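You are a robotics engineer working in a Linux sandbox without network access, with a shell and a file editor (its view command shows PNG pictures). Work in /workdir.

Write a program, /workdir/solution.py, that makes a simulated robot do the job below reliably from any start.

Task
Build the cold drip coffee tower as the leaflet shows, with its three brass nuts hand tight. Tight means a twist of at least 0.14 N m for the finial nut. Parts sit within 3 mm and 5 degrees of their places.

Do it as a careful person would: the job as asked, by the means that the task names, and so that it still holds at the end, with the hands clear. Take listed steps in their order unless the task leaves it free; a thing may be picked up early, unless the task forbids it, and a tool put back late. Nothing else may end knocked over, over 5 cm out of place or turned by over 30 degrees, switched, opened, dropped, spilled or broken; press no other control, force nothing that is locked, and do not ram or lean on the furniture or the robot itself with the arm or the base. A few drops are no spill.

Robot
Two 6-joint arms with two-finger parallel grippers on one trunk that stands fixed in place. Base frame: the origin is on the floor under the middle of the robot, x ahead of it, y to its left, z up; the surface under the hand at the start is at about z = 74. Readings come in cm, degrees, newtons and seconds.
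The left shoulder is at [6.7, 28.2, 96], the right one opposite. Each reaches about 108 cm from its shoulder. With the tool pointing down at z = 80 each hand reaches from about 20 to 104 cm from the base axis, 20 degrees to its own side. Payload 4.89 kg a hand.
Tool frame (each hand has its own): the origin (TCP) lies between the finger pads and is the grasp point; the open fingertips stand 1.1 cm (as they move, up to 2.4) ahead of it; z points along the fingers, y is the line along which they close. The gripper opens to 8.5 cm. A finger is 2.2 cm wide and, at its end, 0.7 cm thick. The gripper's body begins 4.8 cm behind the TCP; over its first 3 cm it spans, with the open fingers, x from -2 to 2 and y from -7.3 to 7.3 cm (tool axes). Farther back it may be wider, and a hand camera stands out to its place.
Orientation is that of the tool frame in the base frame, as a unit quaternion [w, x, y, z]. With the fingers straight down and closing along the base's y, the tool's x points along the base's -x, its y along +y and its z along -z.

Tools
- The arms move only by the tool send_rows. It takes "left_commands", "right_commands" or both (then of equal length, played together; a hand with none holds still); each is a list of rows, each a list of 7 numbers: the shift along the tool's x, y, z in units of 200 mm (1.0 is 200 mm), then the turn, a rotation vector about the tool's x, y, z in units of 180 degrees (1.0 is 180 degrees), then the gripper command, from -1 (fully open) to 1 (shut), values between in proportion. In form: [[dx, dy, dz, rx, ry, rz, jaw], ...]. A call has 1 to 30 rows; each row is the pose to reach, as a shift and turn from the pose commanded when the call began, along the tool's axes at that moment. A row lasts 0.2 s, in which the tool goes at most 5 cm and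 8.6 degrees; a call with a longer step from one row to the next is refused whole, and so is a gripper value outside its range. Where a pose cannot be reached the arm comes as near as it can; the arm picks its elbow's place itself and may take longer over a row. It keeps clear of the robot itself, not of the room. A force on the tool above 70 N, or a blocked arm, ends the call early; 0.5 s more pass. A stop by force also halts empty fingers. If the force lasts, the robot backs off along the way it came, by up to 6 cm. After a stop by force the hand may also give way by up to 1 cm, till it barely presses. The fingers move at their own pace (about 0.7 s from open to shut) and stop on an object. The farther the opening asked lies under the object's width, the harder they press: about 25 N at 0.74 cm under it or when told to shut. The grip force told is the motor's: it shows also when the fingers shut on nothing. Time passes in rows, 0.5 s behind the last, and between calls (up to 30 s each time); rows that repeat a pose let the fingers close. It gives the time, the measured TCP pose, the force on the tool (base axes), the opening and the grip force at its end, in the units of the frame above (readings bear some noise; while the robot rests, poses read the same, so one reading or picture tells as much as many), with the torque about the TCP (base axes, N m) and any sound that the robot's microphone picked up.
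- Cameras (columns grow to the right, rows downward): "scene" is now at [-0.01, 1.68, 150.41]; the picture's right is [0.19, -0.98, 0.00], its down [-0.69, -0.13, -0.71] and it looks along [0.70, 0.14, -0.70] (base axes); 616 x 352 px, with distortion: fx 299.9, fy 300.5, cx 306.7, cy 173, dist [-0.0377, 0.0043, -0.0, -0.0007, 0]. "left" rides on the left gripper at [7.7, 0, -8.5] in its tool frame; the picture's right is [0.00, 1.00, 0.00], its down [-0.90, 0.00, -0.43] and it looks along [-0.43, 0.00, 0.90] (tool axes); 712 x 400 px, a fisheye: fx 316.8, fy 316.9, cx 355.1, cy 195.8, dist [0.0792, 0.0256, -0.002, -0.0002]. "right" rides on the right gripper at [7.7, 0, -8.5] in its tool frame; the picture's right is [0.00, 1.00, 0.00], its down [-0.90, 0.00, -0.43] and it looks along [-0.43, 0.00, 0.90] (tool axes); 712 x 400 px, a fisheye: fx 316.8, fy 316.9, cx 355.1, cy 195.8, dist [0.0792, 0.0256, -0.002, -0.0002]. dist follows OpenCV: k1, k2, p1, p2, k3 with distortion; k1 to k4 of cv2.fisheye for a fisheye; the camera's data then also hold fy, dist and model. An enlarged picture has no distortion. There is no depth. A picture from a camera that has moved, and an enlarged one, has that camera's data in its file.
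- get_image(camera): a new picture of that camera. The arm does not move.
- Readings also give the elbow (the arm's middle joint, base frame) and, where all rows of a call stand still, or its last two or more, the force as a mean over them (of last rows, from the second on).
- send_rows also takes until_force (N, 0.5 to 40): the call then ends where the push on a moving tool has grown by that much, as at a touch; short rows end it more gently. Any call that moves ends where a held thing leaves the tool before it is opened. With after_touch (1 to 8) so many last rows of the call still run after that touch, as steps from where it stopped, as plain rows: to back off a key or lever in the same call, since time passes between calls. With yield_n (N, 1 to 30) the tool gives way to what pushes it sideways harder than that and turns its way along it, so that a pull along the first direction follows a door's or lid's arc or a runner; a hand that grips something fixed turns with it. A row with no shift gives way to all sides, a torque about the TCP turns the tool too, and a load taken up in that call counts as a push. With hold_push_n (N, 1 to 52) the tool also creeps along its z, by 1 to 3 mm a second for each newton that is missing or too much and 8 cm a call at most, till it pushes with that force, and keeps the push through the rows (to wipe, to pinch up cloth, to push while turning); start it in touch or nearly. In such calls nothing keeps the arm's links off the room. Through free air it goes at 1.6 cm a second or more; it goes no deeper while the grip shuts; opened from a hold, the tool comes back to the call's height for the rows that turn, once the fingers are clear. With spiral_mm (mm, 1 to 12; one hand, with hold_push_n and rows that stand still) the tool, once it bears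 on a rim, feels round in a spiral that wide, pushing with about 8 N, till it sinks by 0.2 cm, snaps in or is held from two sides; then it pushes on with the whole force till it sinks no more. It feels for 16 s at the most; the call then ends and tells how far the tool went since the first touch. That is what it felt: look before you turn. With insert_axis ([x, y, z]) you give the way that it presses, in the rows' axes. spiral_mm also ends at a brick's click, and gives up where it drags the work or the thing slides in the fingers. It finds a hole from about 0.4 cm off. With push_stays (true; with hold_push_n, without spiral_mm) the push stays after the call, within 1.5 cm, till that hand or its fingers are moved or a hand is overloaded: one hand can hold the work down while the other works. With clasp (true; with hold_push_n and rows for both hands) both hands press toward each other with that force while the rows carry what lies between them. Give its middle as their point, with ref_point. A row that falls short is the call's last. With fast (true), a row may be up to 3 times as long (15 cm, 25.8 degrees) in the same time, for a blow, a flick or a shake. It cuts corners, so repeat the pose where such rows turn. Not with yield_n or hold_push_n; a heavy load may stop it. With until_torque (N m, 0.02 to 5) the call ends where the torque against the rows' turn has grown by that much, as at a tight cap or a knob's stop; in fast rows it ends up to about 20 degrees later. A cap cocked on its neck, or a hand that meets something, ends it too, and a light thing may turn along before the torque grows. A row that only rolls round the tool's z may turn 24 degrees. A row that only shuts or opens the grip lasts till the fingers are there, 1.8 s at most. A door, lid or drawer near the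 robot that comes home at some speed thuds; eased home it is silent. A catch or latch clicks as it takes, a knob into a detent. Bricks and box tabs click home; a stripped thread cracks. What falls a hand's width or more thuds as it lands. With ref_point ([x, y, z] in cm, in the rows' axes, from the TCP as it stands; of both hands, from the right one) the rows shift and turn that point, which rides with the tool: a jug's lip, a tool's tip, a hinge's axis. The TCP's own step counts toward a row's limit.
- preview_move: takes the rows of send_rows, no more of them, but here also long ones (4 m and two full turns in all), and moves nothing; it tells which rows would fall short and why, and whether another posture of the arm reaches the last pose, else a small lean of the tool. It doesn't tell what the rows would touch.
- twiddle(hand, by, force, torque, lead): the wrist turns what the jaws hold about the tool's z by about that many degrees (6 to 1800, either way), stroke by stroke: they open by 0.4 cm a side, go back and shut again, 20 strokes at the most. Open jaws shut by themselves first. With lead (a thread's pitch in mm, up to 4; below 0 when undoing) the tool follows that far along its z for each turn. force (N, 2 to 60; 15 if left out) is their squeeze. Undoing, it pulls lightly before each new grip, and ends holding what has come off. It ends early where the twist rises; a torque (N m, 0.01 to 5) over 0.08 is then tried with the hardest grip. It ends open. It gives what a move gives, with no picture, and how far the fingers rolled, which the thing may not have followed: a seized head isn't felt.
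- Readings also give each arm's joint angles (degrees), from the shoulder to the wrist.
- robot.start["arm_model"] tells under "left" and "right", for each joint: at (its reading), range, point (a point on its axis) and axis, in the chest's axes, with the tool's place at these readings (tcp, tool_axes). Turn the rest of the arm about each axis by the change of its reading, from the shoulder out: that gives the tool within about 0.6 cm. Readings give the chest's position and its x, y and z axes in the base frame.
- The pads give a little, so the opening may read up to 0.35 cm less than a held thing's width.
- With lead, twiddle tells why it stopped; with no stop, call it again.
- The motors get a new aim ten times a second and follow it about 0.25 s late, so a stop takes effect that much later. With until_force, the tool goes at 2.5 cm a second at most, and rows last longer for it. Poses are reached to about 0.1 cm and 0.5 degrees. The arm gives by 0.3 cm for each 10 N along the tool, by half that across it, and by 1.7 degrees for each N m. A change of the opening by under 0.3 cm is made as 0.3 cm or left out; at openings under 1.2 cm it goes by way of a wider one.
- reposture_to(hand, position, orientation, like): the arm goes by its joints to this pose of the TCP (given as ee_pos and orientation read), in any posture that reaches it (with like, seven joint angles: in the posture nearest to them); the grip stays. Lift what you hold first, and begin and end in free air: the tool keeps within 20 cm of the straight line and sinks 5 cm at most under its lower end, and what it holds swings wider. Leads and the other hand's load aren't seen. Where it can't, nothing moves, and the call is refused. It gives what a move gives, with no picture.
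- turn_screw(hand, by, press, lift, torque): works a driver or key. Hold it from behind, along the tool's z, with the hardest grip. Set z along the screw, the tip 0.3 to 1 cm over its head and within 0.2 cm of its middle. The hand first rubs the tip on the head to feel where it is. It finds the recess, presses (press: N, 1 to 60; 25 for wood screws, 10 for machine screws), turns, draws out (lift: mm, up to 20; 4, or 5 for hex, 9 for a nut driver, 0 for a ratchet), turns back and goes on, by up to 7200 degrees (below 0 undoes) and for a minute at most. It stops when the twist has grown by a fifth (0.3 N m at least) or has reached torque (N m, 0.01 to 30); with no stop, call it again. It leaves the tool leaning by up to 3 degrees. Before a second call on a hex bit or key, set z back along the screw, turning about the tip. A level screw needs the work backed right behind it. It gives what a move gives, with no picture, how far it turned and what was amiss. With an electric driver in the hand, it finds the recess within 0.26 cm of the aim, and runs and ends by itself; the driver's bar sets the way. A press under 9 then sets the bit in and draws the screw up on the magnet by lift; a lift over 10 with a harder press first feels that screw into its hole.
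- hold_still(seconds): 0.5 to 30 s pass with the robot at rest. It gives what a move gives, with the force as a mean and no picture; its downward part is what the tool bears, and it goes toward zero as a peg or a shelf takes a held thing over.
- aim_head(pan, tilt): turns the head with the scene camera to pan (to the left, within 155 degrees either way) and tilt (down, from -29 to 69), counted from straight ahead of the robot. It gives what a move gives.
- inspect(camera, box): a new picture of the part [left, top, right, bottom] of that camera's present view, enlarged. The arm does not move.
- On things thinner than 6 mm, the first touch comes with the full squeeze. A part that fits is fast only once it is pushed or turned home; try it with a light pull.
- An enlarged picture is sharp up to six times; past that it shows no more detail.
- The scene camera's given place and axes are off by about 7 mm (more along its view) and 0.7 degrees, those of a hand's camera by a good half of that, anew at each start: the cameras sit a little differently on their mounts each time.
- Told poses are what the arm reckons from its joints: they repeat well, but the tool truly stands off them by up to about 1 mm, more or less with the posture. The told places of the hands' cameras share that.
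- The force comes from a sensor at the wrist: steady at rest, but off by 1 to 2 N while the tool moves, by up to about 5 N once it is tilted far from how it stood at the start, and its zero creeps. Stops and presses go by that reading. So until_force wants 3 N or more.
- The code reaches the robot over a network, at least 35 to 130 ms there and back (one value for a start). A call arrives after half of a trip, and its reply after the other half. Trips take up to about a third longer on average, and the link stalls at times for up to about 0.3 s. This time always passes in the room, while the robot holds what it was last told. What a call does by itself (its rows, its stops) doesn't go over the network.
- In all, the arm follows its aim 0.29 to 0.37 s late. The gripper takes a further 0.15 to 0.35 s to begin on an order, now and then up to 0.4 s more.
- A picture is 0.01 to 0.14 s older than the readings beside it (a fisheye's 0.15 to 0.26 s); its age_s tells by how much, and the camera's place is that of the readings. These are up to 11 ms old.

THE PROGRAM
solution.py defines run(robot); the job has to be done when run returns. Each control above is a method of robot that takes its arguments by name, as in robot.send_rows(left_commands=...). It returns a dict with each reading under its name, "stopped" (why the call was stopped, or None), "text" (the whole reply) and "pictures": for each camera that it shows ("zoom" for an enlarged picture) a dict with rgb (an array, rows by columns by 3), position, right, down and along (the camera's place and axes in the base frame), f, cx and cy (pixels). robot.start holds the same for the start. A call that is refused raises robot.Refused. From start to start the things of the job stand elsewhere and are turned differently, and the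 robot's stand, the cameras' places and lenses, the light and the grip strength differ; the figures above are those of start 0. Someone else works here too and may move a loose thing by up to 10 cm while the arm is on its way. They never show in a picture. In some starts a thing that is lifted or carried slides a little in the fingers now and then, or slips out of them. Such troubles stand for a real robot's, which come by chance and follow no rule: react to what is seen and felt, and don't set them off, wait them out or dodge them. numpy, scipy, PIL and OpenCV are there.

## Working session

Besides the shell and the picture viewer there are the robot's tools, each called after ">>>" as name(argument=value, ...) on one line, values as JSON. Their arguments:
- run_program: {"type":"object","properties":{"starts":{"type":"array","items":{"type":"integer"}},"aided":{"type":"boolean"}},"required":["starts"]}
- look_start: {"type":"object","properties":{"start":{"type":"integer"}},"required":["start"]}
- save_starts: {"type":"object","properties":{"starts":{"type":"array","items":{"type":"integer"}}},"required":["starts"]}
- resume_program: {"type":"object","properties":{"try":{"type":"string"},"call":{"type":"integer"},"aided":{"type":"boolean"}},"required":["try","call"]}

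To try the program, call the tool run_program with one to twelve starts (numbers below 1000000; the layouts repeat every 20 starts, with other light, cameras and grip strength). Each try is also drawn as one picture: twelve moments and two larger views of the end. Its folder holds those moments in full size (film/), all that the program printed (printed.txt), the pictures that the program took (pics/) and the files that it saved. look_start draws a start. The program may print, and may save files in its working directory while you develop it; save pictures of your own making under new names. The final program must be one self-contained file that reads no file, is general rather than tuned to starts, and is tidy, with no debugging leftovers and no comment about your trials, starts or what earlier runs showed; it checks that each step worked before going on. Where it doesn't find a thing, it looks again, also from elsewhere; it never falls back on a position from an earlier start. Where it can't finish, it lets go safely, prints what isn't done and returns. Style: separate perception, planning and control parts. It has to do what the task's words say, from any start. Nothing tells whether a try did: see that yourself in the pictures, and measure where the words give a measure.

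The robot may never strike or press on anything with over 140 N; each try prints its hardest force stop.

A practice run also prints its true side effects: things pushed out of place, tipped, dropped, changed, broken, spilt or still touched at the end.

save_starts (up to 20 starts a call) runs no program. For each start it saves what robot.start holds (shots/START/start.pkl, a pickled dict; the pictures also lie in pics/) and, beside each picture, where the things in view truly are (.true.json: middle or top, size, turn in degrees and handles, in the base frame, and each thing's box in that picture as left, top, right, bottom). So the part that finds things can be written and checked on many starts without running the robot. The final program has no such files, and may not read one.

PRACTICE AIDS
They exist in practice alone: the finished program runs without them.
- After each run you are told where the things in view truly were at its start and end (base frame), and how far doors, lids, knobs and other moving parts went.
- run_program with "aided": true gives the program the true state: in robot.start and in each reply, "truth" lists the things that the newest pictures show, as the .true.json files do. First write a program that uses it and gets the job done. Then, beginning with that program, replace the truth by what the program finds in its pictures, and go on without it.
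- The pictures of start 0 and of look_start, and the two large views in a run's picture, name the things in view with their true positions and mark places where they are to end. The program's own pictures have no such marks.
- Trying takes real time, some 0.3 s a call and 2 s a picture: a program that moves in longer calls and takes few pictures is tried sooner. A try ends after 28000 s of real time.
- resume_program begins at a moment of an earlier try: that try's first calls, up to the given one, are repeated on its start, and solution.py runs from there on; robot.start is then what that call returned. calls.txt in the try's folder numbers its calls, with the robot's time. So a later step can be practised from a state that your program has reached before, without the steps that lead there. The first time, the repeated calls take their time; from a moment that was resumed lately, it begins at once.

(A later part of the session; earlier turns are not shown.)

```bash
cd /workdir; cat runs/015_start1/debug.txt | grep -v -E "^(left_|right_|time_s)" | cut -c1-200 | head -230
```

```text
   mount [18, 21, 23, 25, 28] [-0.15 -0.1   0.04  0.25  0.08  0.15] foot [80.58  7.01 74.06] 5.58 score 0.77
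   mount [32, 35, 37, 39, 42] [ 0.28  0.2  -0.06 -0.2   0.03  0.42] foot [80.73  6.91 74.06] 5.52 score 0.80
stock foot[81.  7.]0.61 rack[ 87. -34.]0.32 shelf[76. 28.]0.81 shelf[92. 26.]0.49 carafe[87. 53.]0.49 funnel[77. 47.]0.57 filter[89. 40.]0.72 filter[66.  9.]0.54 barrel[ 87. -15.]0.28 spread[ 69. -38.
[42 t=117 cpu=22] PARK filter disc right pitch -15 from [65.8   9.24 74.  ] to [ 73.6 -23.6  74. ]
   see#45 filter disc at [65.83  9.1  74.02] moved [ 0.03 -0.14  0.02] rot [ 0. -0.  0.] score 0.64
   feel#47 free off [-0.04 -0.06  0.01] F [ 0.   1.1 -0.6] T [-0.15  0.03  0.03]
   grip 0.20 -> 1.16 34N F [ 0.3  1.1 -0.3]
   held#52 filter disc slip [ 0.02  0.04 -0.11 -0.11 -0.29 -0.06] score 0.85
   feel#54 free off [ 0.06 -0.05 -0.  ] F [ 0.6  1.3 -0.7] T [-0.17  0.11  0.03]
   settle 0.07 0.04 0.05 0.04
   feel#59 touch off [-0.    0.02  0.85] F [0.9 0.7 0.4] T [-0.06  0.07  0.02]
   grip 2.10 -> 2.16 0N F [0.6 0.6 0. ]
   see#62 filter disc at [ 73.6  -23.53  74.01] moved [-0.    0.07  0.01] rot [0.   0.01 0.  ] score 0.69
[62] TOW from [80.66  6.99 74.  ] toward [71.44  0.09 74.  ]
   see#65 foot at [80.75  6.98 74.02] moved [ 0.09 -0.01  0.02] rot [ 0.01 -0.    0.72] score 0.72
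   feel#67 free off [ 0.06 -0.06 -0.05] F [-0.4  0.7  0.4] T [-0.1  -0.05  0.03]
   grip 0.00 -> 1.00 39N F [-0.2  0.5  0.2]
   grip 2.40 -> 2.37 0N F [ 0.4  0.9 -0.7]
   see#72 foot at [77.09  4.43 74.02] moved [0.43 0.46 0.02] rot [ 0.01 -0.    0.65] score 0.70
[72] TOW from [77.09  4.43 74.02] toward [71.24  0.6  74.02]
   see#74 foot at [77.06  4.41 74.05] moved [-0.04 -0.02  0.03] rot [ 0.01 -0.   -0.11] score 0.79
   feel#76 free off [0.   0.13 0.02] F [0.  0.5 0.4] T [-0.07  0.01  0.02]
   grip 0.00 -> 1.00 38N F [ 1.2 -3.6 -0.8]
   grip 2.40 -> 2.37 0N F [ 0.5  0.8 -1.1]
   see#81 foot at [73.72  2.38 74.06] moved [0.8  0.7  0.04] rot [ 0.02 -0.    0.45] score 0.79
[81] TOW from [73.72  2.38 74.06] toward [71.19  0.76 74.06]
   see#84 foot at [73.53  2.41 74.1 ] moved [-0.18  0.03  0.04] rot [ 0.02 -0.01  0.02] score 0.78
   feel#86 free off [0.04 0.01 0.01] F [ 0.3 -0.1  0.9] T [ 0.02  0.05 -0.01]
   grip 0.00 -> 1.00 40N F [ 0.7 -2.6  0.8]
   grip 2.40 -> 2.37 0N F [0.2 0.2 0. ]
   see#91 foot at [71.61  1.18 74.1 ] moved [0.42 0.42 0.04] rot [ 0.02 -0.01  0.36] score 0.78
[91 t=258 cpu=24] FIT carafe left pitch 0 from [86.64 52.6  74.  ] to [71.61  1.18 76.1 ]
   see#94 carafe at [86.59 52.58 74.03] moved [-0.05 -0.02  0.03] rot [-0.01 -0.01  0.  ] score 0.66
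   feel#96 free off [ 0.05 -0.01 -0.01] F [ 0.3  0.9 -0.3] T [-0.12  0.04  0.02]
   grip 4.20 -> 5.08 32N F [ 0.   0.9 -0.3]
   held#101 carafe slip [ 0.06  0.08 -0.07 -0.19  0.24  0.04] score 0.80
   see#101 foot at [71.75  1.08 74.1 ] moved [ 0.13 -0.1  -0.  ] rot [-0.   -0.   -0.15] score 0.74
   feel#103 free off [ 0.02 -0.01  0.01] F [-0.2 -0.1 -1.1] T [ 0.01 -0.03  0.02]
   settle 0.05 0.02
   feel#106 touch off [0.02 0.03 0.71] F [-0.2  0.3 -0.5] T [ 0.03 -0.01  0.02]
   grip 6.10 -> 6.16 0N F [-0.1  0.5 -0.6]
   see#109 carafe at [71.75  1.08 76.1 ] moved [ 0.   -0.    0.01] rot [ 0.   -0.03 -0.  ] score 0.74
[109 t=304 cpu=25] FIT funnel left pitch 0 from [77.06 47.5  74.  ] to [71.75  1.08 83.18]
   see#111 funnel at [77.1  47.49 74.02] moved [ 0.04 -0.01  0.02] rot [ 0. -0.  0.] score 0.59
   feel#113 free off [0.02 0.03 0.06] F [-0.4  0.8 -0.1] T [-0.12 -0.06  0.03]
   grip 4.40 -> 5.40 32N F [-0.2  0.4  0.9]
   held#118 funnel slip [ 0.08  0.06 -0.05 -0.13 -0.2   0.  ] score 0.89
   see#118 foot at [71.75  1.08 74.1 ] moved [ 0.   -0.01  0.  ] rot [ 0. -0. -0.] score 0.72
   feel#120 free off [ 0.03 -0.06  0.03] F [-0.5  0.9 -0.1] T [-0.12 -0.08  0.  ]
   settle 0.06 0.06 0.09 0.03
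   feel#125 touch off [ 0.05 -0.02  0.76] F [-0.5  0.4  0.8] T [-0.05 -0.08  0.02]
   grip 6.30 -> 6.28 0N F [-0.4  0.3 -0.1]
   see#128 funnel at [71.82  1.08 83.21] moved [0.07 0.01 0.03] rot [ 0.   -0.01 -0.  ] score 0.93
[128 t=349 cpu=26] FIT long column right pitch 0 from [ 91.02 -37.71  75.  ] to [77.19 -1.99 76.1 ]
   see#131 long column at [ 91.07 -37.78  75.01] moved [ 0.05 -0.07  0.01] rot [0.04 0.01 0.18] score 0.90
   feel#133 free off [-0.03 -0.06 -0.03] F [ 0.2 -1.2  0. ] T [0.18 0.04 0.03]
   grip 1.00 -> 2.00 36N F [ 0.  -1.1  0. ]
   held#138 long column slip [ 0.03  0.02 -0.09 -0.06  0.09  0.01] score 0.92
   see#138 foot at [71.6   1.14 74.1 ] moved [-0.15  0.06  0.  ] rot [ 0.   -0.    0.11] score 0.75
   feel#140 free off [-0.06  0.01 -0.05] F [0.7 0.  0.1] T [0.03 0.1  0.02]
   settle 0.08 0.08 0.03
   feel#144 touch off [-0.05 -0.01  0.72] F [ 0.1 -0.2  1. ] T [ 0.07  0.   -0.01]
   grip 2.90 -> 2.89 0N F [0.7 0.1 0.5]
   see#147 long column at [77.06 -1.93 76.1 ] moved [ 0.02 -0.02 -0.  ] rot [ 0.05 -0.    0.24] score 0.86
[147 t=403 cpu=26] FIT long column right pitch 0 from [ 89.59 -32.71  75.  ] to [66.23 -2.06 76.1 ]
   see#149 long column at [ 89.6  -32.81  75.  ] moved [ 0.02 -0.1   0.  ] rot [0.02 0.   0.03] score 0.84
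   feel#151 free off [0.04 0.03 0.03] F [ 0.1 -0.2  0.6] T [0.07 0.01 0.  ]
   grip 1.00 -> 2.00 36N F [-0.1 -0.1  0.5]
   held#156 long column slip [ 0.02  0.05 -0.09  0.2  -0.4  -0.01] score 0.90
   see#156 foot at [71.59  1.16 74.1 ] moved [-0.01  0.02  0.  ] rot [ 0.    0.   -0.06] score 0.77
   feel#158 free off [-0.   -0.02  0.02] F [0.2 0.1 0.5] T [ 0.    0.04 -0.01]
   settle 0.07 0.02
   feel#161 touch off [-0.   -0.02  0.73] F [0.6 0.  0.6] T [0.01 0.08 0.  ]
   grip 2.90 -> 2.89 0N F [0.9 0.2 0.2]
   see#164 long column at [66.26 -2.03 76.1 ] moved [ 0.04 -0.   -0.01] rot [ 0.02 -0.01 -0.45] score 0.78
[164 t=450 cpu=27] FIT long column right pitch 0 from [ 88.15 -27.71  75.  ] to [71.51  7.41 76.1 ]
   see#166 long column at [ 88.15 -27.79  75.  ] moved [-0.   -0.08  0.  ] rot [0.   0.03 0.39] score 0.86
   feel#168 free off [-0.01 -0.03 -0.01] F [ 0.1 -0.4  0.9] T [ 0.08  0.02 -0.01]
   grip 1.00 -> 2.00 36N F [ 0.3 -0.3  1.1]
   held#173 long column slip [-0.47  0.01 -0.37  0.1   3.35 -0.02] score 0.72
   see#173 foot at [71.62  1.11 74.1 ] moved [ 0.03 -0.05 -0.  ] rot [-0. -0.  0.] score 0.80
   feel#175 free off [-0.    0.03 -0.08] F [0.9 0.3 0.9] T [-0.01  0.13  0.01]
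   settle 0.11 0.10 0.13 0.08
   feel#180 touch off [ 0.01 -0.02  1.04] F [ 0.8 -0.6  1.3] T [-0.01  0.09  0.  ]
   feel#181 touch off [ 0.03 -0.06  1.03] F [ 0.3 -1.4  1.3] T [-0.09  0.02 -0.02]
   held#183 long column slip [ 0.    0.01  0.19  0.01 -0.39  0.01] score 0.95
   see#183 foot at [71.63  1.13 74.09] moved [ 0.    0.02 -0.01] rot [-0. -0. -0.] score 0.70
   feel#185 free off [-0.02  0.    0.07] F [0.2 0.4 0.1] T [-0.03  0.03  0.  ]
   settle 0.04 0.04 0.05 0.05
   feel#190 touch off [0.03 0.04 0.4 ] F [0.3 0.  0.9] T [0.13 0.04 0.  ]
   grip 2.90 -> 2.89 0N F [ 0.6 -0.1  0.7]
   see#193 long column at [71.56  7.37 76.08] moved [ 0.01 -0.01 -0.01] rot [-0.04 -0.02  0.36] score 0.90
[193 t=521 cpu=28] FIT shelf left pitch 0 from [75.52 27.91 75.39] to [71.63  1.13 87.89]
   see#196 foot at [71.74  1.09 74.11] moved [ 0.12 -0.04  0.02] rot [-0.   -0.   -0.07] score 0.70
   see#198 shelf at [75.46 27.97 75.47] moved [-0.05  0.06  0.08] rot [-0.42  0.18 -0.03] score 0.95
   feel#200 free off [0.01 0.03 0.02] F [0.1 0.3 0. ] T [-0.02  0.02  0.03]
   grip 5.30 -> 6.20 34N F [0.2 0.5 0.5]
   STOP 203 send_rows stopped in row 11 (left hand): the held thing left the tool; the commanded pose is now the measured one
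   follow#203 miss [  0.83  22.2    2.6    0.63  -0.12 -85.5 ]
!! stopped in row 11 (left hand): the held thing left the tool; the commanded pose is now the measured one
   search shelf from [75.42 28.04 76.72]
   found shelf at [78.82 27.81 75.  ]
[207 t=564 cpu=29] FIT shelf left pitch 0 from [91.82 26.25 75.46] to [71.74  1.09 87.91]
   see#209 foot at [71.74  1.11 74.1 ] moved [-0.01  0.02 -0.01] rot [-0. -0.  0.] score 0.74
   see#211 shelf at [91.77 26.28 75.48] moved [-0.04  0.02  0.02] rot [ 0.04 -0.28 -0.01] score 0.97
   feel#213 free off [-0.02  0.    0.03] F [-0.5  0.1  0.1] T [-0.01 -0.06  0.03]
   grip 4.45 -> 5.40 33N F [-1.   0.1  0.4]
   STOP 216 send_rows stopped in row 10 (left hand): the held thing left the tool; the commanded pose is now the measured one
   follow#216 miss [-29.44 -24.89   2.93  -0.27  -0.09  93.14]
!! stopped in row 10 (left hand): the held thing left the tool; the commanded pose is now the measured one
   search shelf from [91.72 26.27 76.65]
   found shelf at [91.51 26.71 75.37]
[221 t=603 cpu=31] FIT shelf left pitch 0 from [78.82 27.81 75.  ] to [71.74  1.11 87.9 ]
   see#223 foot at [71.77  1.1  74.09] moved [ 0.03 -0.01 -0.01] rot [0.   0.   0.02] score 0.71
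   see#225 shelf at [78.76 27.82 75.05] moved [-0.06  0.01  0.06] rot [-0.34 -0.13 -0.13] score 0.96
   feel#227 free off [ 0.02 -0.03 -0.04] F [-0.7  0.2 -0.5] T [-0.03 -0.08  0.03]
   grip 5.30 -> 6.20 34N F [-0.6  0.  -0.1]
   held#231 shelf slip [-0.06 -0.04 -0.04  0.04 -0.17 -0.3 ] score 0.95
   feel#233 free off [0.01 0.02 0.  ] F [-0.7  0.  -1.8] T [ 0.04 -0.09  0.02]
   settle 0.02
   feel#235 touch off [-0.01 -0.01  0.68] F [-0.5  0.5 -0.1] T [-0.08 -0.07  0.01]
   grip 7.20 -> 7.24 0N F [-0.3  0.5 -0.4]
   see#238 shelf at [71.77  1.09 87.89] moved [ 0.   -0.01 -0.  ] rot [-0.01  0.    0.08] score 0.90
[238 t=651 cpu=32] FIT filter holder left pitch 0 from [88.9 40.3 74. ] to [71.77  1.09 87.59]
   see#240 filter holder at [88.9  40.27 74.01] moved [-0.   -0.03  0.01] rot [-0.   -0.01 -0.  ] score 0.82
   feel#242 free off [-0.01  0.01  0.01] F [-0.2  0.7 -0.2] T [-0.09 -0.02  0.03]
   grip 5.00 -> 5.95 31N F [-0.4  0.8  0. ]
   held#247 filter holder slip [ 0.05  0.04 -0.04 -0.01 -0.08  0.03] score 0.80
   see#247 shelf at [71.77  1.09 87.88] moved [-0.01 -0.   -0.02] rot [-0.    0.   -0.02] score 0.95
   feel#249 free off [0.04 0.01 0.01] F [-0.1 -0.1 -0.6] T [0.02 0.   0.03]
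   settle 0.04 0.04 0.06 0.06
   feel#254 touch off [ 0.02 -0.03  0.7 ] F [0.7 0.  0.3] T [0.01 0.11 0.03]
   grip 6.90 -> 6.96 0N F [0.7 0.2 0.1]
   see#257 filter holder at [71.81  1.09 87.56] moved [ 0.05  0.   -0.02] rot [ 0.  0. -0.] score 0.78
[257 t=696 cpu=33] FIT filter disc right pitch 15 from [ 73.6  -23.53  74.01] to [71.77  1.09 89.48]
   see#260 filter disc at [ 73.62 -23.56  74.03] moved [ 0.02 -0.03  0.02] rot [-0. -0.  0.] score 0.57
   feel#262 free off [-0.03  0.03  0.04] F [ 0.4 -1.7  1.1] T [0.26 0.11 0.06]
   grip 0.20 -> 1.20 35N F [ 0.4 -1.6  1. ]
   held#266 filter disc slip [ 0.11  0.04 -0.08 -0.02 -0.79  0.  ] score 0.82
   see#266 shelf at [71.59  1.13 87.88] moved [-0.18  0.03 -0.  ] rot [ 0.   -0.01  0.15] score 0.93
   feel#268 free off [-0.02 -0.02  0.01] F [ 0.8 -1.   0.6] T [0.14 0.14 0.04]
   settle 0.04 0.04 0.06 0.07
   feel#273 touch off [ 0.03 -0.03  0.72] F [ 0.5 -1.4  1.9] T [0.17 0.15 0.05]
   grip 2.10 -> 2.16 0N F [ 0.7 -1.4  1.3]
   see#276 filter disc at [71.65  1.13 89.49] moved [0.06 0.   0.01] rot [-0.   -0.01  0.  ] score 0.77
[276 t=744 cpu=33] FIT barrel right pitch 0 from [ 86.8 -14.6  74. ] to [71.59  1.13 89.88]
   see#278 barrel at [ 86.71 -14.68  74.  ] moved [-0.09 -0.08 -0.  ] rot [ 0.01 -0.01  0.  ] score 0.49
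   feel#280 free off [-0.03  0.05 -0.05] F [ 0.3 -1.1  0.7] T [ 0.19  0.04 -0.01]
   grip 4.20 -> 5.20 33N F [ 0.4 -0.9  1.1]
   held#284 barrel slip [ 0.02  0.03  0.69 -0.17 -0.93 -0.01] score 0.77
   see#284 shelf at [71.64  1.16 87.87] moved [ 0.05  0.04 -0.  ] rot [-0.   -0.   -0.06] score 0.98
   feel#286 free off [-0.03 -0.01  0.03] F [ 0.7 -0.6  0. ] T [ 0.11  0.11 -0.03]
   settle 0.05 0.10 0.09 0.01
   feel#291 touch off [0.01 0.   0.62] F [ 0.4 -0.7  0.7] T [ 0.06  0.05 -0.02]
   grip 6.10 -> 6.08 0N F [ 0.8 -0.6 -0.5]
   see#294 barrel at [71.62  1.2  89.86] moved [-0.02  0.04 -0.01] rot [ 0.    0.01 -0.  ] score 0.54
[294 t=785 cpu=34] FIT spreader right pitch 0 from [ 68.66 -38.    74.  ] to [71.64  1.16 94.95]
   see#296 spreader at [ 68.73 -38.08  74.02] moved [ 0.07 -0.08  0.02] rot [-0.   -0.01 -0.  ] score 0.59
   feel#298 free off [ 0.06 -0.02  0.03] F [ 0.9 -0.1  0.5] T [ 0.05  0.12 -0.01]
   grip 4.40 -> 5.36 34N F [ 0.7 -0.6  0.7]
   held#303 spreader slip [ 0.13  0.05 -0.1  -0.1   0.57  0.02] score 0.86
   see#303 shelf at [71.66  1.18 87.87] moved [ 0.02  0.02 -0.  ] rot [0. 0. 0.] score 0.99
   feel#305 free off [-0.01  0.09 -0.06] F [1.1 0.1 0.1] T [ 0.04  0.16 -0.02]
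   settle 0.01
   feel#307 touch off [0.01 0.   0.8 ] F [ 1.3 -0.7  0.9] T [ 0.14  0.16 -0.01]
   grip 6.30 -> 6.36 0N F [1.3 0.2 0.8]
   see#310 spreader at [71.7   1.19 94.98] moved [0.05 0.   0.03] rot [ 0.   -0.01  0.  ] score 0.77
[310 t=824 cpu=34] FIT studded column right pitch 0 from [ 85.25 -39.36  75.  ] to [66.29 -2.02 89.07]
   see#312 studded column at [ 85.33 -39.48  75.  ] moved [ 0.08 -0.12  0.  ] rot [0.03 0.   0.25] score 0.78
   feel#314 free off [-0.03 -0.02 -0.  ] F [ 1.  -0.1  0.5] T [ 0.04  0.13 -0.01]
   grip 1.00 -> 2.00 36N F [0.8 0.  1. ]
   held#319 studded column slip [-0.07  0.05  0.    0.11  0.15 -0.06] score 0.79
   see#319 shelf at [71.67  1.23 87.87] moved [ 0.02  0.05 -0.  ] rot [ 0.   -0.   -0.12] score 0.96
   feel#321 free off [ 0.01  0.01 -0.02] F [0.9 0.1 0.2] T [ 0.02  0.12 -0.01]
   settle 0.01
   feel#323 touch off [0.02 0.02 0.65] F [ 1.4 -0.1  1.2] T [ 0.    0.21 -0.01]
   grip 2.90 -> 2.89 0N F [ 0.7 -0.5  0.2]
   see#326 studded column at [66.32 -1.95 89.07] moved [ 0.02  0.01 -0.  ] rot [ 0.03 -0.01 -0.41] score 0.75
[326 t=866 cpu=35] FIT studded column right pitch 0 from [ 83.82 -34.36  75.  ] to [77.12 -1.83 89.07]
   see#328 studded column at [ 83.86 -34.5   75.  ] moved [ 0.04 -0.14  0.  ] rot [0.   0.   0.54] score 0.75
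   feel#330 free off [ 0.02  0.02 -0.04] F [ 1.5 -0.6  0.9] T [0.1  0.23 0.01]
   grip 1.00 -> 2.00 36N F [ 0.9 -0.7  0.7]
   held#334 studded column slip [-0.12  0.04 -0.01  0.19  0.48 -0.04] score 0.80
   see#334 shelf at [71.65  1.15 87.86] moved [-0.02 -0.07 -0.  ] rot [-0.   -0.    0.09] score 0.99
   feel#336 free off [ 0.    0.04 -0.01] F [ 1.  -0.5  1.1] T [ 0.08  0.12 -0.01]
   settle 0.09 0.01
   feel#339 touch off [ 0.04 -0.01  0.62] F [ 1.1 -0.4  0.8] T [0.06 0.17 0.  ]
   grip 2.90 -> 2.89 0N F [ 0.9 -0.2  0.8]
   see#342 studded column at [77.08 -1.92 89.06] moved [-0.02 -0.02 -0.01] rot [ 0.03 -0.01 -0.02] score 0.75
[342 t=909 cpu=35] FIT studded column right pitch 0 from [ 82.39 -29.37  75.  ] to [71.57  7.4  89.06]
   see#344 studded column at [ 82.37 -29.5   75.  ] moved [-0.02 -0.14  0.  ] rot [0.   0.03 0.17] score 0.80
   feel#346 free off [-0.06 -0.02  0.06] F [ 1.  -0.6  0.6] T [0.11 0.12 0.  ]
   grip 1.00 -> 2.00 36N F [ 0.9 -0.3  0.9]
   held#351 studded column slip [-0.18  0.01  0.38  0.24  0.6  -0.05] score 0.81
   see#351 shelf at [71.67  1.16 87.85] moved [ 0.02  0.01 -0.01] rot [-0.   -0.    0.01] score 0.99
   feel#353 free off [ 0.01 -0.04 -0.01] F [ 0.8 -0.7  0.3] T [ 0.12  0.12 -0.02]
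   settle 0.08 0.09 0.05 0.05
   feel#358 touch off [-0.03  0.04  0.59] F [0.8 0.2 1. ] T [-0.02  0.07 -0.04]
   grip 2.90 -> 2.89 0N F [0.6 0.1 0.3]
   see#361 studded column at [71.52  7.41 89.05] moved [-0.07 -0.   -0.01] rot [-0.03 -0.02  0.04] score 0.80
[361 t=959 cpu=36] FIT shelf left pitch 0 from [91.51 26.71 75.37] to [71.67  1.16 99.05]
   see#364 shelf at [71.78  1.13 87.87] moved [ 0.11 -0.03  0.01] rot [ 0.   -0.01 -0.08] score 0.97
   see#366 shelf at [91.51 26.72 75.47] moved [-0.    0.01  0.1 ] rot [-0.19 -0.21  0.02] score 0.98
   feel#368 free off [-0.01 -0.05 -0.02] F [ 0.2  0.  -0.5] T [0.01 0.03 0.02]
   grip 4.45 -> 5.40 34N F [-0.4  0.1 -0.1]
   held#373 shelf slip [ 0.02 -0.09  0.01  0.04  0.57 -0.46] score 0.87
   feel#375 free off [ 0.02 -0.02  0.  ] F [ 0.3  0.4 -1.3] T [-0.07  0.11  0.04]
   settle 0.07 0.03
   feel#378 touch off [0.03 0.05 1.71] F [ 0.5  0.6 -2.7] T [-0.09  0.15  0.02]
   feel#379 touch off [ 0.03 -0.03  0.7 ] F [0.4 0.9 0.3] T [-0.06  0.16  0.04]
   grip 6.35 -> 6.32 0N F [ 0.9  0.7 -0.8]
   see#382 shelf at [71.81  1.13 99.1 ] moved [0.03 0.   0.03] rot [-0.   -0.01  0.09] score 0.94
[382 t=1019 cpu=37] FIT nut left pitch 0 from [65.94 38.8  74.  ] to [ 71.72   7.38 100.3 ]
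   see#384 nut at [65.88 38.8  74.  ] moved [-0.06  0.    0.  ] rot [-0. -0.  0.] score 0.64
   feel#386 free off [-0.04 -0.02 -0.06] F [-1.  -0.3 -0.4] T [ 0.04 -0.13  0.04]
   grip 1.20 -> 2.12 32N F [-0.5 -0.1 -0.1]
   held#390 nut slip [-0.42  0.03  0.4  -0.03  2.68 -0.01] score 0.66
   see#390 shelf at [71.83  1.09 99.09] moved [ 0.02 -0.04 -0.  ] rot [ 0.   -0.01 -0.  ] score 0.86
   feel#392 free off [ 0.01 -0.03  0.02] F [ 0.5  0.6 -0.4] T [-0.08  0.08  0.04]
   settle 0.04 0.05 0.05 0.05
   feel#397 touch off [0.03 0.01 1.4 ] F [-0.2  0.6  0.1] T [-0.08 -0.04  0.03]
   STOP 401 twiddle the grip shut on nothing
   grip 3.10 -> 3.08 0N F [-0.8  0.4 -0.3]
   see#404 nut at [ 71.69   7.36 100.29] moved [-0.06  0.02  0.  ] rot [ 0. -0. -0.] score 0.60
[404 t=1251 cpu=37] FIT nut right pitch 0 from [ 77.94 -15.2   74.  ] to [ 66.46  -2.11 100.29]
   see#407 nut at [ 77.94 -15.15  74.  ] moved [0.   0.05 0.  ] rot [ 0. -0.  0.] score 0.60
   feel#409 free off [0.04 0.   0.  ] F [-0.1 -0.3  0.4] T [0.08 0.   0.01]
   grip 1.20 -> 2.16 35N F [ 0.4 -0.1  0.7]
   STOP 412 send_rows stopped in row 7 (right hand): the held thing left the tool; the commanded pose is now the measured one
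   follow#412 miss [ -8.88 -15.07  17.74   0.37  -0.31   1.14]
```

```bash
cd /workdir; for s in 015_start17 015_start1 015_start3 014_start17; do echo == $s; grep -v -E "^(left_|right_|time_s)" runs/$s/debug.txt | awk '/FIT nut/{p=1} /FIT valve/{p=0} p' | cut -c1-200; grep -E "twiddle" runs/$s/calls.txt | cut -c1-250; done; grep -E "^(right|left)_orientation.*\[.*\[" runs/015_start17/debug.txt | cut -c1-150
```

```text
== 015_start17
[344 t=928 cpu=34] FIT nut right pitch 0 from [ 64.34 -31.82  74.  ] to [ 67.53  -4.9  100.22]
   see#347 nut at [ 64.37 -31.76  74.  ] moved [ 0.03  0.06 -0.  ] rot [ 0. -0.  0.] score 0.67
   feel#349 free off [-0.07 -0.   -0.  ] F [-0.9  0.5 -0.2] T [-0.06 -0.12  0.01]
   grip 1.20 -> 2.21 27N F [-1.2  0.7 -0.1]
   held#353 nut slip [-0.42 -0.02  0.41  0.03  1.44  0.01] score 0.63
   see#353 shelf at [71.09  0.26 99.  ] moved [ 0.02  0.01 -0.02] rot [-0.01 -0.01 -0.17] score 0.94
   feel#355 free off [-0.05 -0.01  0.01] F [-0.6  0.6 -0.4] T [-0.07 -0.09  0.02]
   settle 0.03
   feel#357 touch off [0.03 0.02 0.91] F [-0.1  0.7  1.3] T [0.03 0.   0.02]
   STOP 361 twiddle the twist at the wrist rose to the torque asked for
   grip 3.10 -> 2.99 0N F [-0.3  0.8  0.5]
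   see#364 nut at [ 67.41  -4.73 100.2 ] moved [-0.13  0.16  0.  ] rot [ 0. -0.  0.] score 0.54
[364 t=1140 cpu=35] FIT nut right pitch 0 from [ 68.72 -21.17  74.  ] to [ 68.4   5.9 100.2]
   see#366 nut at [ 68.74 -21.14  73.99] moved [ 0.02  0.03 -0.  ] rot [-0. -0. -0.] score 0.66
   feel#368 free off [ 0.05 -0.03  0.03] F [-0.4  0.4  0.1] T [-0.05 -0.06  0.02]
   grip 1.20 -> 2.16 25N F [-0.5  0.9  0.8]
   held#373 nut slip [-0.33 -0.01  0.49  0.03  2.47 -0.  ] score 0.61
   see#373 shelf at [71.1   0.33 98.99] moved [ 0.02  0.07 -0.01] rot [-0.02  0.01 -0.72] score 0.95
   feel#375 free off [-0.04 -0.   -0.02] F [-0.7  0.4  0.1] T [-0.04 -0.09  0.03]
   settle 0.05 0.01
   feel#378 touch off [-0.   -0.    0.89] F [-0.5  0.3  1.3] T [ 0.   -0.06  0.01]
   STOP 382 twiddle the twist at the wrist rose to the torque asked for
   grip 3.10 -> 3.29 0N F [-0.3 -0.3  0.2]
   see#385 nut at [ 68.39   6.   100.19] moved [-0.11 -0.   -0.  ] rot [-0. -0. -0.] score 0.53
[385 t=1348 cpu=36] PARK nut left pitch 30 from [94.9 12.7 74. ] to [ 71.2 -18.8  74. ]
   see#388 nut at [94.89 12.63 74.  ] moved [-0.01 -0.07  0.  ] rot [ 0. -0. -0.] score 0.54
   feel#390 free off [0.02 0.06 0.04] F [-0.5 -1.4 -0.8] T [ 0.18 -0.2   0.09]
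   grip 1.20 -> 2.16 27N F [-0.2 -0.9 -0.7]
   held#396 nut slip [-0.13  0.07  0.28 -0.03 -0.43 -0.05] score 0.54
   feel#398 free off [ 0.12 -0.03 -0.03] F [ 0.2 -1.1 -1.8] T [ 0.12 -0.14  0.03]
   settle 0.10 0.07 0.08 0.02
   feel#403 touch off [-0.02 -0.01  0.58] F [ 0.7 -1.  -0.7] T [ 0.09 -0.08  0.  ]
   grip 3.10 -> 3.08 0N F [ 0.2 -0.9 -0.9]
   see#406 nut at [ 70.9  -18.75  74.  ] moved [-0.3   0.05 -0.  ] rot [-0. -0. -0.] score 0.42
[406 t=1404 cpu=36] FIT nut right pitch 0 from [ 70.9  -18.75  74.  ] to [ 77.33  -0.24 100.19]
   see#410 nut at [ 70.95 -18.72  74.  ] moved [ 0.04  0.03 -0.  ] rot [-0. -0.  0.] score 0.61
   feel#412 free off [ 0.03 -0.01 -0.01] F [-0.1  0.   0.5] T [ 0.02 -0.02  0.03]
   grip 1.20 -> 2.16 26N F [-0.2  0.   0.3]
   held#416 nut slip [-0.41  0.01  0.44  0.02  3.2  -0.01] score 0.63
   see#416 shelf at [71.    0.39 99.  ] moved [-0.1   0.06  0.01] rot [-0.   -0.01  0.46] score 0.95
   feel#418 free off [-0.01  0.03 -0.05] F [ 0.3  0.6 -0.2] T [-0.08  0.02  0.01]
   settle 0.10 0.05 0.07 0.09
   feel#423 touch off [ 0.04 -0.06  1.46] F [-1.1  0.8  1.2] T [-0.12 -0.13  0.01]
   STOP 427 twiddle the twist at the wrist rose to the torque asked for
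   grip 3.10 -> 3.29 0N F [-0.2  0.4  0.9]
   see#430 nut at [ 77.25  -0.19 100.2 ] moved [ 0.02 -0.05  0.  ] rot [ 0. -0. -0.] score 0.54
358 1016.9 s twiddle
359 1070.2 s twiddle
360 1121.4 s twiddle
361 1135.6 s twiddle
379 1227.5 s twiddle
380 1278.6 s twiddle
381 1330.3 s twiddle
382 1343.7 s twiddle
424 1493.2 s twiddle
425 1543.9 s twiddle
426 1596.0 s twiddle
427 1629.9 s twiddle
== 015_start1
[382 t=1019 cpu=37] FIT nut left pitch 0 from [65.94 38.8  74.  ] to [ 71.72   7.38 100.3 ]
   see#384 nut at [65.88 38.8  74.  ] moved [-0.06  0.    0.  ] rot [-0. -0.  0.] score 0.64
   feel#386 free off [-0.04 -0.02 -0.06] F [-1.  -0.3 -0.4] T [ 0.04 -0.13  0.04]
   grip 1.20 -> 2.12 32N F [-0.5 -0.1 -0.1]
   held#390 nut slip [-0.42  0.03  0.4  -0.03  2.68 -0.01] score 0.66
   see#390 shelf at [71.83  1.09 99.09] moved [ 0.02 -0.04 -0.  ] rot [ 0.   -0.01 -0.  ] score 0.86
   feel#392 free off [ 0.01 -0.03  0.02] F [ 0.5  0.6 -0.4] T [-0.08  0.08  0.04]
   settle 0.04 0.05 0.05 0.05
   feel#397 touch off [0.03 0.01 1.4 ] F [-0.2  0.6  0.1] T [-0.08 -0.04  0.03]
   STOP 401 twiddle the grip shut on nothing
   grip 3.10 -> 3.08 0N F [-0.8  0.4 -0.3]
   see#404 nut at [ 71.69   7.36 100.29] moved [-0.06  0.02  0.  ] rot [ 0. -0. -0.] score 0.60
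[404 t=1251 cpu=37] FIT nut right pitch 0 from [ 77.94 -15.2   74.  ] to [ 66.46  -2.11 100.29]
   see#407 nut at [ 77.94 -15.15  74.  ] moved [0.   0.05 0.  ] rot [ 0. -0.  0.] score 0.60
   feel#409 free off [0.04 0.   0.  ] F [-0.1 -0.3  0.4] T [0.08 0.   0.01]
   grip 1.20 -> 2.16 35N F [ 0.4 -0.1  0.7]
   STOP 412 send_rows stopped in row 7 (right hand): the held thing left the tool; the commanded pose is now the measured one
   follow#412 miss [ -8.88 -15.07  17.74   0.37  -0.31   1.14]
!! stopped in row 7 (right hand): the held thing left the tool; the commanded pose is now the measured one
   search nut from [ 77.99 -15.2   75.15]
   found nut at [76.99 -8.22 74.  ]
[417 t=1287 cpu=38] FIT nut left pitch 0 from [68.22 17.64 74.  ] to [ 66.46  -2.11 100.29]
   see#420 nut at [68.31 17.6  74.  ] moved [ 0.09 -0.04  0.  ] rot [-0. -0. -0.] score 0.59
   feel#422 free off [-0.03  0.02  0.  ] F [-0.1  0.8 -0.4] T [-0.1   0.    0.04]
   grip 1.20 -> 2.16 34N F [ 0.1  1.3 -0.1]
   held#427 nut slip [-0.45  0.03  0.46 -0.06  2.55 -0.01] score 0.62
   see#427 shelf at [71.78  1.13 99.08] moved [-0.04  0.04 -0.01] rot [-0.01  0.01  0.1 ] score 0.91
   feel#429 free off [-0.    0.02 -0.01] F [-0.3  1.1 -1.2] T [-0.15 -0.02  0.05]
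   settle 0.02
   feel#431 touch off [-0.   -0.    1.36] F [ 0.3  0.3 -0.5] T [-0.04  0.06  0.04]
   STOP 435 twiddle the grip shut on nothing
   grip 3.10 -> 3.08 0N F [ 0.2  0.7 -1.6]
   see#438 nut at [ 66.43  -2.07 100.28] moved [0.01 0.01 0.  ] rot [-0. -0.  0.] score 0.55
[438 t=1510 cpu=39] PARK nut right pitch 15 from [76.99 -8.22 74.  ] to [ 78.4 -16.4  74. ]
   see#441 nut at [76.77 -8.65 74.  ] moved [-0.22 -0.44  0.  ] rot [ 0.  0. -0.] score 0.31
   feel#443 free off [-0.09 -0.09 -0.01] F [ 1.4 -0.5  0.8] T [0.08 0.21 0.06]
   grip 1.20 -> 2.76 39N F [ 1.1 -0.4  1.1]
   grip 3.60 -> 3.60 0N F [ 1.1 -0.8  1. ]
!! the fingers didn't get hold of the nut
   search nut from [76.77 -8.65 74.  ]
   found nut at [76.97 -8.59 74.  ]
[452 t=1553 cpu=40] PARK nut right pitch 15 from [76.97 -8.59 74.  ] to [ 78.4 -16.4  74. ]
   see#454 nut at [76.87 -8.78 74.  ] moved [-0.1  -0.19  0.  ] rot [ 0.  0. -0.] score 0.30
!! the nut isn't where it was
   search nut from [76.97 -8.59 74.  ]
   found nut at [77.03 -8.53 74.  ]
[460 t=1576 cpu=41] PARK nut right pitch 15 from [77.03 -8.53 74.  ] to [ 78.4 -16.4  74. ]
   see#462 nut at [76.85 -8.81 74.  ] moved [-0.18 -0.28 -0.  ] rot [ 0. -0. -0.] score 0.26
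!! the nut isn't where it was
   search nut from [77.03 -8.53 74.  ]
   found nut at [77.05 -8.47 74.  ]
[468 t=1599 cpu=42] PARK nut right pitch 15 from [77.05 -8.47 74.  ] to [ 78.4 -16.4  74. ]
   see#470 nut at [76.82 -8.82 74.  ] moved [-0.23 -0.35  0.  ] rot [ 0.  0. -0.] score 0.24
!! the nut isn't where it was
   search nut from [77.05 -8.47 74.  ]
   found nut at [77.07 -8.41 74.  ]
[476 t=1622 cpu=42] PARK nut right pitch 15 from [77.07 -8.41 74.  ] to [ 78.4 -16.4  74. ]
   see#478 nut at [76.9  -8.83 74.  ] moved [-0.17 -0.42  0.  ] rot [ 0. -0. -0.] score 0.31
   feel#480 free off [-0.02 -0.01  0.02] F [ 0.6 -0.6  0.3] T [0.13 0.11 0.02]
   grip 1.20 -> 2.72 39N F [ 0.6 -0.5  0.3]
   grip 3.60 -> 3.60 0N F [ 0.6 -0.7  0.5]
!! the fingers didn't get hold of the nut
   search nut from [76.9  -8.83 74.  ]
   found nut at [77.26 -8.63 74.  ]
[489 t=1656 cpu=43] PARK nut right pitch 15 from [77.26 -8.63 74.  ] to [ 78.4 -16.4  74. ]
   see#491 nut at [77.03 -8.93 74.  ] moved [-0.23 -0.31  0.  ] rot [ 0.  0. -0.] score 0.25
!! the nut isn't where it was
!! Not done: the nut isn't where it was
398 1109.2 s twiddle
399 1162.8 s twiddle
400 1216.2 s twiddle
401 1246.4 s twiddle
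432 1379.5 s twiddle
433 1433.7 s twiddle
434 1487.0 s twiddle
435 1505.6 s twiddle
== 015_start3
[341 t=895 cpu=34] FIT nut left pitch 0 from [84.7  29.04 74.  ] to [ 67.15   2.21 100.19]
   see#343 nut at [84.65 28.98 74.  ] moved [-0.05 -0.06  0.  ] rot [ 0. -0. -0.] score 0.64
   feel#345 free off [ 0.01  0.   -0.06] F [0.1 0.2 0.3] T [-0.04  0.03 -0.01]
   grip 1.20 -> 2.13 29N F [0.2 0.  0.2]
   held#350 nut slip [-0.42  0.03  0.46 -0.03  3.14 -0.01] score 0.63
   see#350 shelf at [73.01  0.02 98.97] moved [ 0.02  0.02 -0.02] rot [-0.    0.01 -0.12] score 0.93
   feel#352 free off [-0.01  0.02  0.04] F [-0.2 -0.2 -0.3] T [0.01 0.   0.  ]
   settle 0.04 0.05 0.07 0.05
   feel#357 touch off [ 0.02 -0.02  1.4 ] F [0.3 0.  0.6] T [-0.02  0.06  0.  ]
   STOP 358 twiddle the grip shut on nothing
r [ 66.83   2.46 103.88] [ 0.3 -0.2  0.1] [ 0.01  0.07 -0.02]
   grip 3.10 -> 3.08 0N F [0.1 0.  0.2]
   see#361 nut at [ 67.02   1.92 100.17] moved [-0.15 -0.32  0.  ] rot [-0.  0. -0.] score 0.06
[361 t=971 cpu=35] PARK nut left pitch -38 from [98.64 -0.96 74.  ] to [85.6 14.8 74. ]
   see#364 nut at [98.68 -1.1  74.  ] moved [ 0.04 -0.14 -0.  ] rot [ 0. -0. -0.] score 0.64
   feel#366 free off [ 0.01 -0.05  0.01] F [ 1.9 -0.6  1.1] T [ 0.15  0.29 -0.13]
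   grip 1.20 -> 2.19 31N F [ 2.2 -0.1  1.1]
   held#371 nut slip [-0.06 -0.01  0.02  0.01 -1.2   0.  ] score 0.32
   feel#373 free off [0.01 0.01 0.04] F [ 3.2  1.  -0.3] T [-0.09  0.37 -0.27]
   settle 0.01
   feel#375 touch off [ 0.03 -0.01  0.66] F [3.1 1.3 1.3] T [-0.08  0.33 -0.26]
   grip 3.10 -> 3.13 0N F [3.5 1.2 0.8]
   see#378 nut at [85.64 14.8  74.  ] moved [ 0.04  0.   -0.  ] rot [0. 0. 0.] score 0.62
[378 t=1010 cpu=35] FIT nut left pitch 0 from [85.64 14.8  74.  ] to [ 77.86   3.97 100.17]
   see#380 nut at [85.67 14.82 74.  ] moved [ 0.03  0.01 -0.  ] rot [-0.  0. -0.] score 0.60
   feel#382 free off [-0.03 -0.05  0.04] F [ 0.4 -0.1  0. ] T [-0.02  0.08 -0.01]
   grip 1.20 -> 2.16 30N F [0.3 0.1 0.2]
   held#386 nut slip [-0.52  0.03  0.59 -0.04  3.11 -0.02] score 0.63
   see#386 shelf at [73.03  0.04 98.98] moved [0.02 0.02 0.01] rot [-0.01  0.   -0.02] score 0.88
   feel#388 free off [-0.01 -0.03 -0.01] F [ 0.2 -0.4 -0.3] T [ 0.04  0.05 -0.01]
   settle 0.02
   feel#390 touch off [0.04 0.07 1.39] F [ 0.  -0.1  0.9] T [ 0.    0.01 -0.02]
   STOP 391 twiddle the grip shut on nothing
   grip 3.10 -> 3.08 0N F [ 0.2 -0.3 -0.2]
   see#394 nut at [ 77.77   3.92 100.18] moved [-0.11 -0.07  0.  ] rot [-0. -0.  0.] score 0.09
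[394 t=1066 cpu=36] PARK nut left pitch -38 from [102.1    3.56  74.  ] to [85.6 14.8 74. ]
   see#397 nut at [102.25   3.48  74.  ] moved [ 0.15 -0.08 -0.  ] rot [ 0. -0.  0.] score 0.68
   feel#399 free off [-0.04 -0.05  0.01] F [ 0.2 -0.5  0.3] T [0.05 0.09 0.  ]
   grip 1.20 -> 2.19 31N F [ 0.4 -0.7  0.7]
   held#403 nut slip [ 0.05 -0.01 -0.04  0.01 -1.76 -0.  ] score 0.66
   feel#405 free off [-0.02 -0.    0.01] F [3.7 1.4 0.3] T [-0.09  0.39 -0.28]
   settle 0.03
   feel#407 touch off [ 0.04 -0.01  0.77] F [2.9 0.8 0.5] T [-0.04  0.32 -0.25]
   grip 3.10 -> 3.08 0N F [3.1 1.2 0.1]
   see#410 nut at [85.66 14.79 74.  ] moved [ 0.06 -0.01 -0.  ] rot [0. 0. 0.] score 0.62
[410 t=1104 cpu=36] FIT nut left pitch 0 from [85.66 14.79 74.  ] to [ 74.03  -6.13 100.18]
   see#412 nut at [85.69 14.81 74.  ] moved [ 0.03  0.01 -0.  ] rot [-0.  0.  0.] score 0.60
   feel#414 free off [0.04 0.07 0.03] F [-0.1 -0.4  0. ] T [ 0.03  0.   -0.01]
   grip 1.20 -> 2.19 32N F [ 0.5 -0.4  0.4]
   held#419 nut slip [-0.46  0.01  0.58 -0.04  3.58  0.  ] score 0.61
   see#419 shelf at [73.09  0.   98.98] moved [ 0.06 -0.04  0.  ] rot [-0.    0.    0.19] score 0.93
   feel#421 free off [ 0.08 -0.02  0.01] F [-0.2 -0.1 -0.3] T [-0.01 -0.01 -0.02]
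   settle 0.05 0.07 0.09 0.04
   feel#426 touch off [0.03 0.02 1.37] F [-0.3  0.1  0.3] T [ 0.01 -0.04  0.  ]
   STOP 427 twiddle the grip shut on nothing
rig [ 73.71  -5.7  104.75] [ 0.4 -0.3  0.6] [0.   0.05 0.  ]
   grip 3.10 -> 3.08 0N F [ 0.1 -0.7  0.2]
   see#430 nut at [ 73.74  -6.25 100.18] moved [-0.37 -0.09  0.  ] rot [0. 0. 0.] score 0.15
358 966.4 s twiddle
391 1061.7 s twiddle
427 1163.9 s twiddle
== 014_start17
right_orientation: [0.014, -0.052, 0.99 [ 67.13  -4.73 103.57] [-1.1  0.3  0.4] [-0.03 -0.15  0.  ]
right_orientation: [0.014, -0.051,  [ 67.01  -4.74 103.62] [-0.2  0.1  0. ] [-0.02 -0.03  0.03]
right_orientation: [0.016, -0.051, 0 [ 67.    -4.73 103.63] [-0.8  0.9 -0.6] [-0.1  -0.13  0.  ]
right_orientation: [0.011, -0.183 [ 66.96  -4.76 103.67] [-0.1  0.6  0.2] [-0.07  0.01  0.01]
right_orientation: [0.025, -0.04, 0.999, [ 67.96   6.07 103.53] [-0.8  0.6 -0.6] [-0.08 -0.11 -0.01]
right_orientation: [0.031, -0.04, 0.9 [ 67.98   6.09 103.45] [-1.   0.1 -1.1] [ 0.   -0.17  0.  ]
right_orientation: [0.037, -0.041, 0.998,  [ 67.83   6.03 103.37] [-0.1  0.8 -0.6] [-0.1  -0.05 -0.03]
right_orientation: [0.035, 0.196, 0.98, 0.0 [ 67.84   6.01 103.4 ] [-0.6 -0.1 -0.2] [ 0.01 -0.1   0.  ]
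right_orientation: [-0.012, 0.887, 0 [ 77.03  -0.42 104.01] [-0.2  0.4 -0.5] [-0.06 -0.04  0.01]
right_orientation: [-0.006, 0.886, 0.462 [ 77.01  -0.39 103.96] [-0.2  0.7  0.2] [-0.08 -0.04  0.01]
right_orientation: [-0.003, 0.886, 0.4 [ 77.    -0.39 103.76] [-0.5  0.7  0.8] [-0.12 -0.07  0.01]
right_orientation: [0.027, -0.13, 0.991 [ 77.01  -0.39 103.69] [-0.2  0.4  0.2] [-0.05 -0.02  0.  ]grep: runs/014_start17/debug.txt: No such file or directory
```

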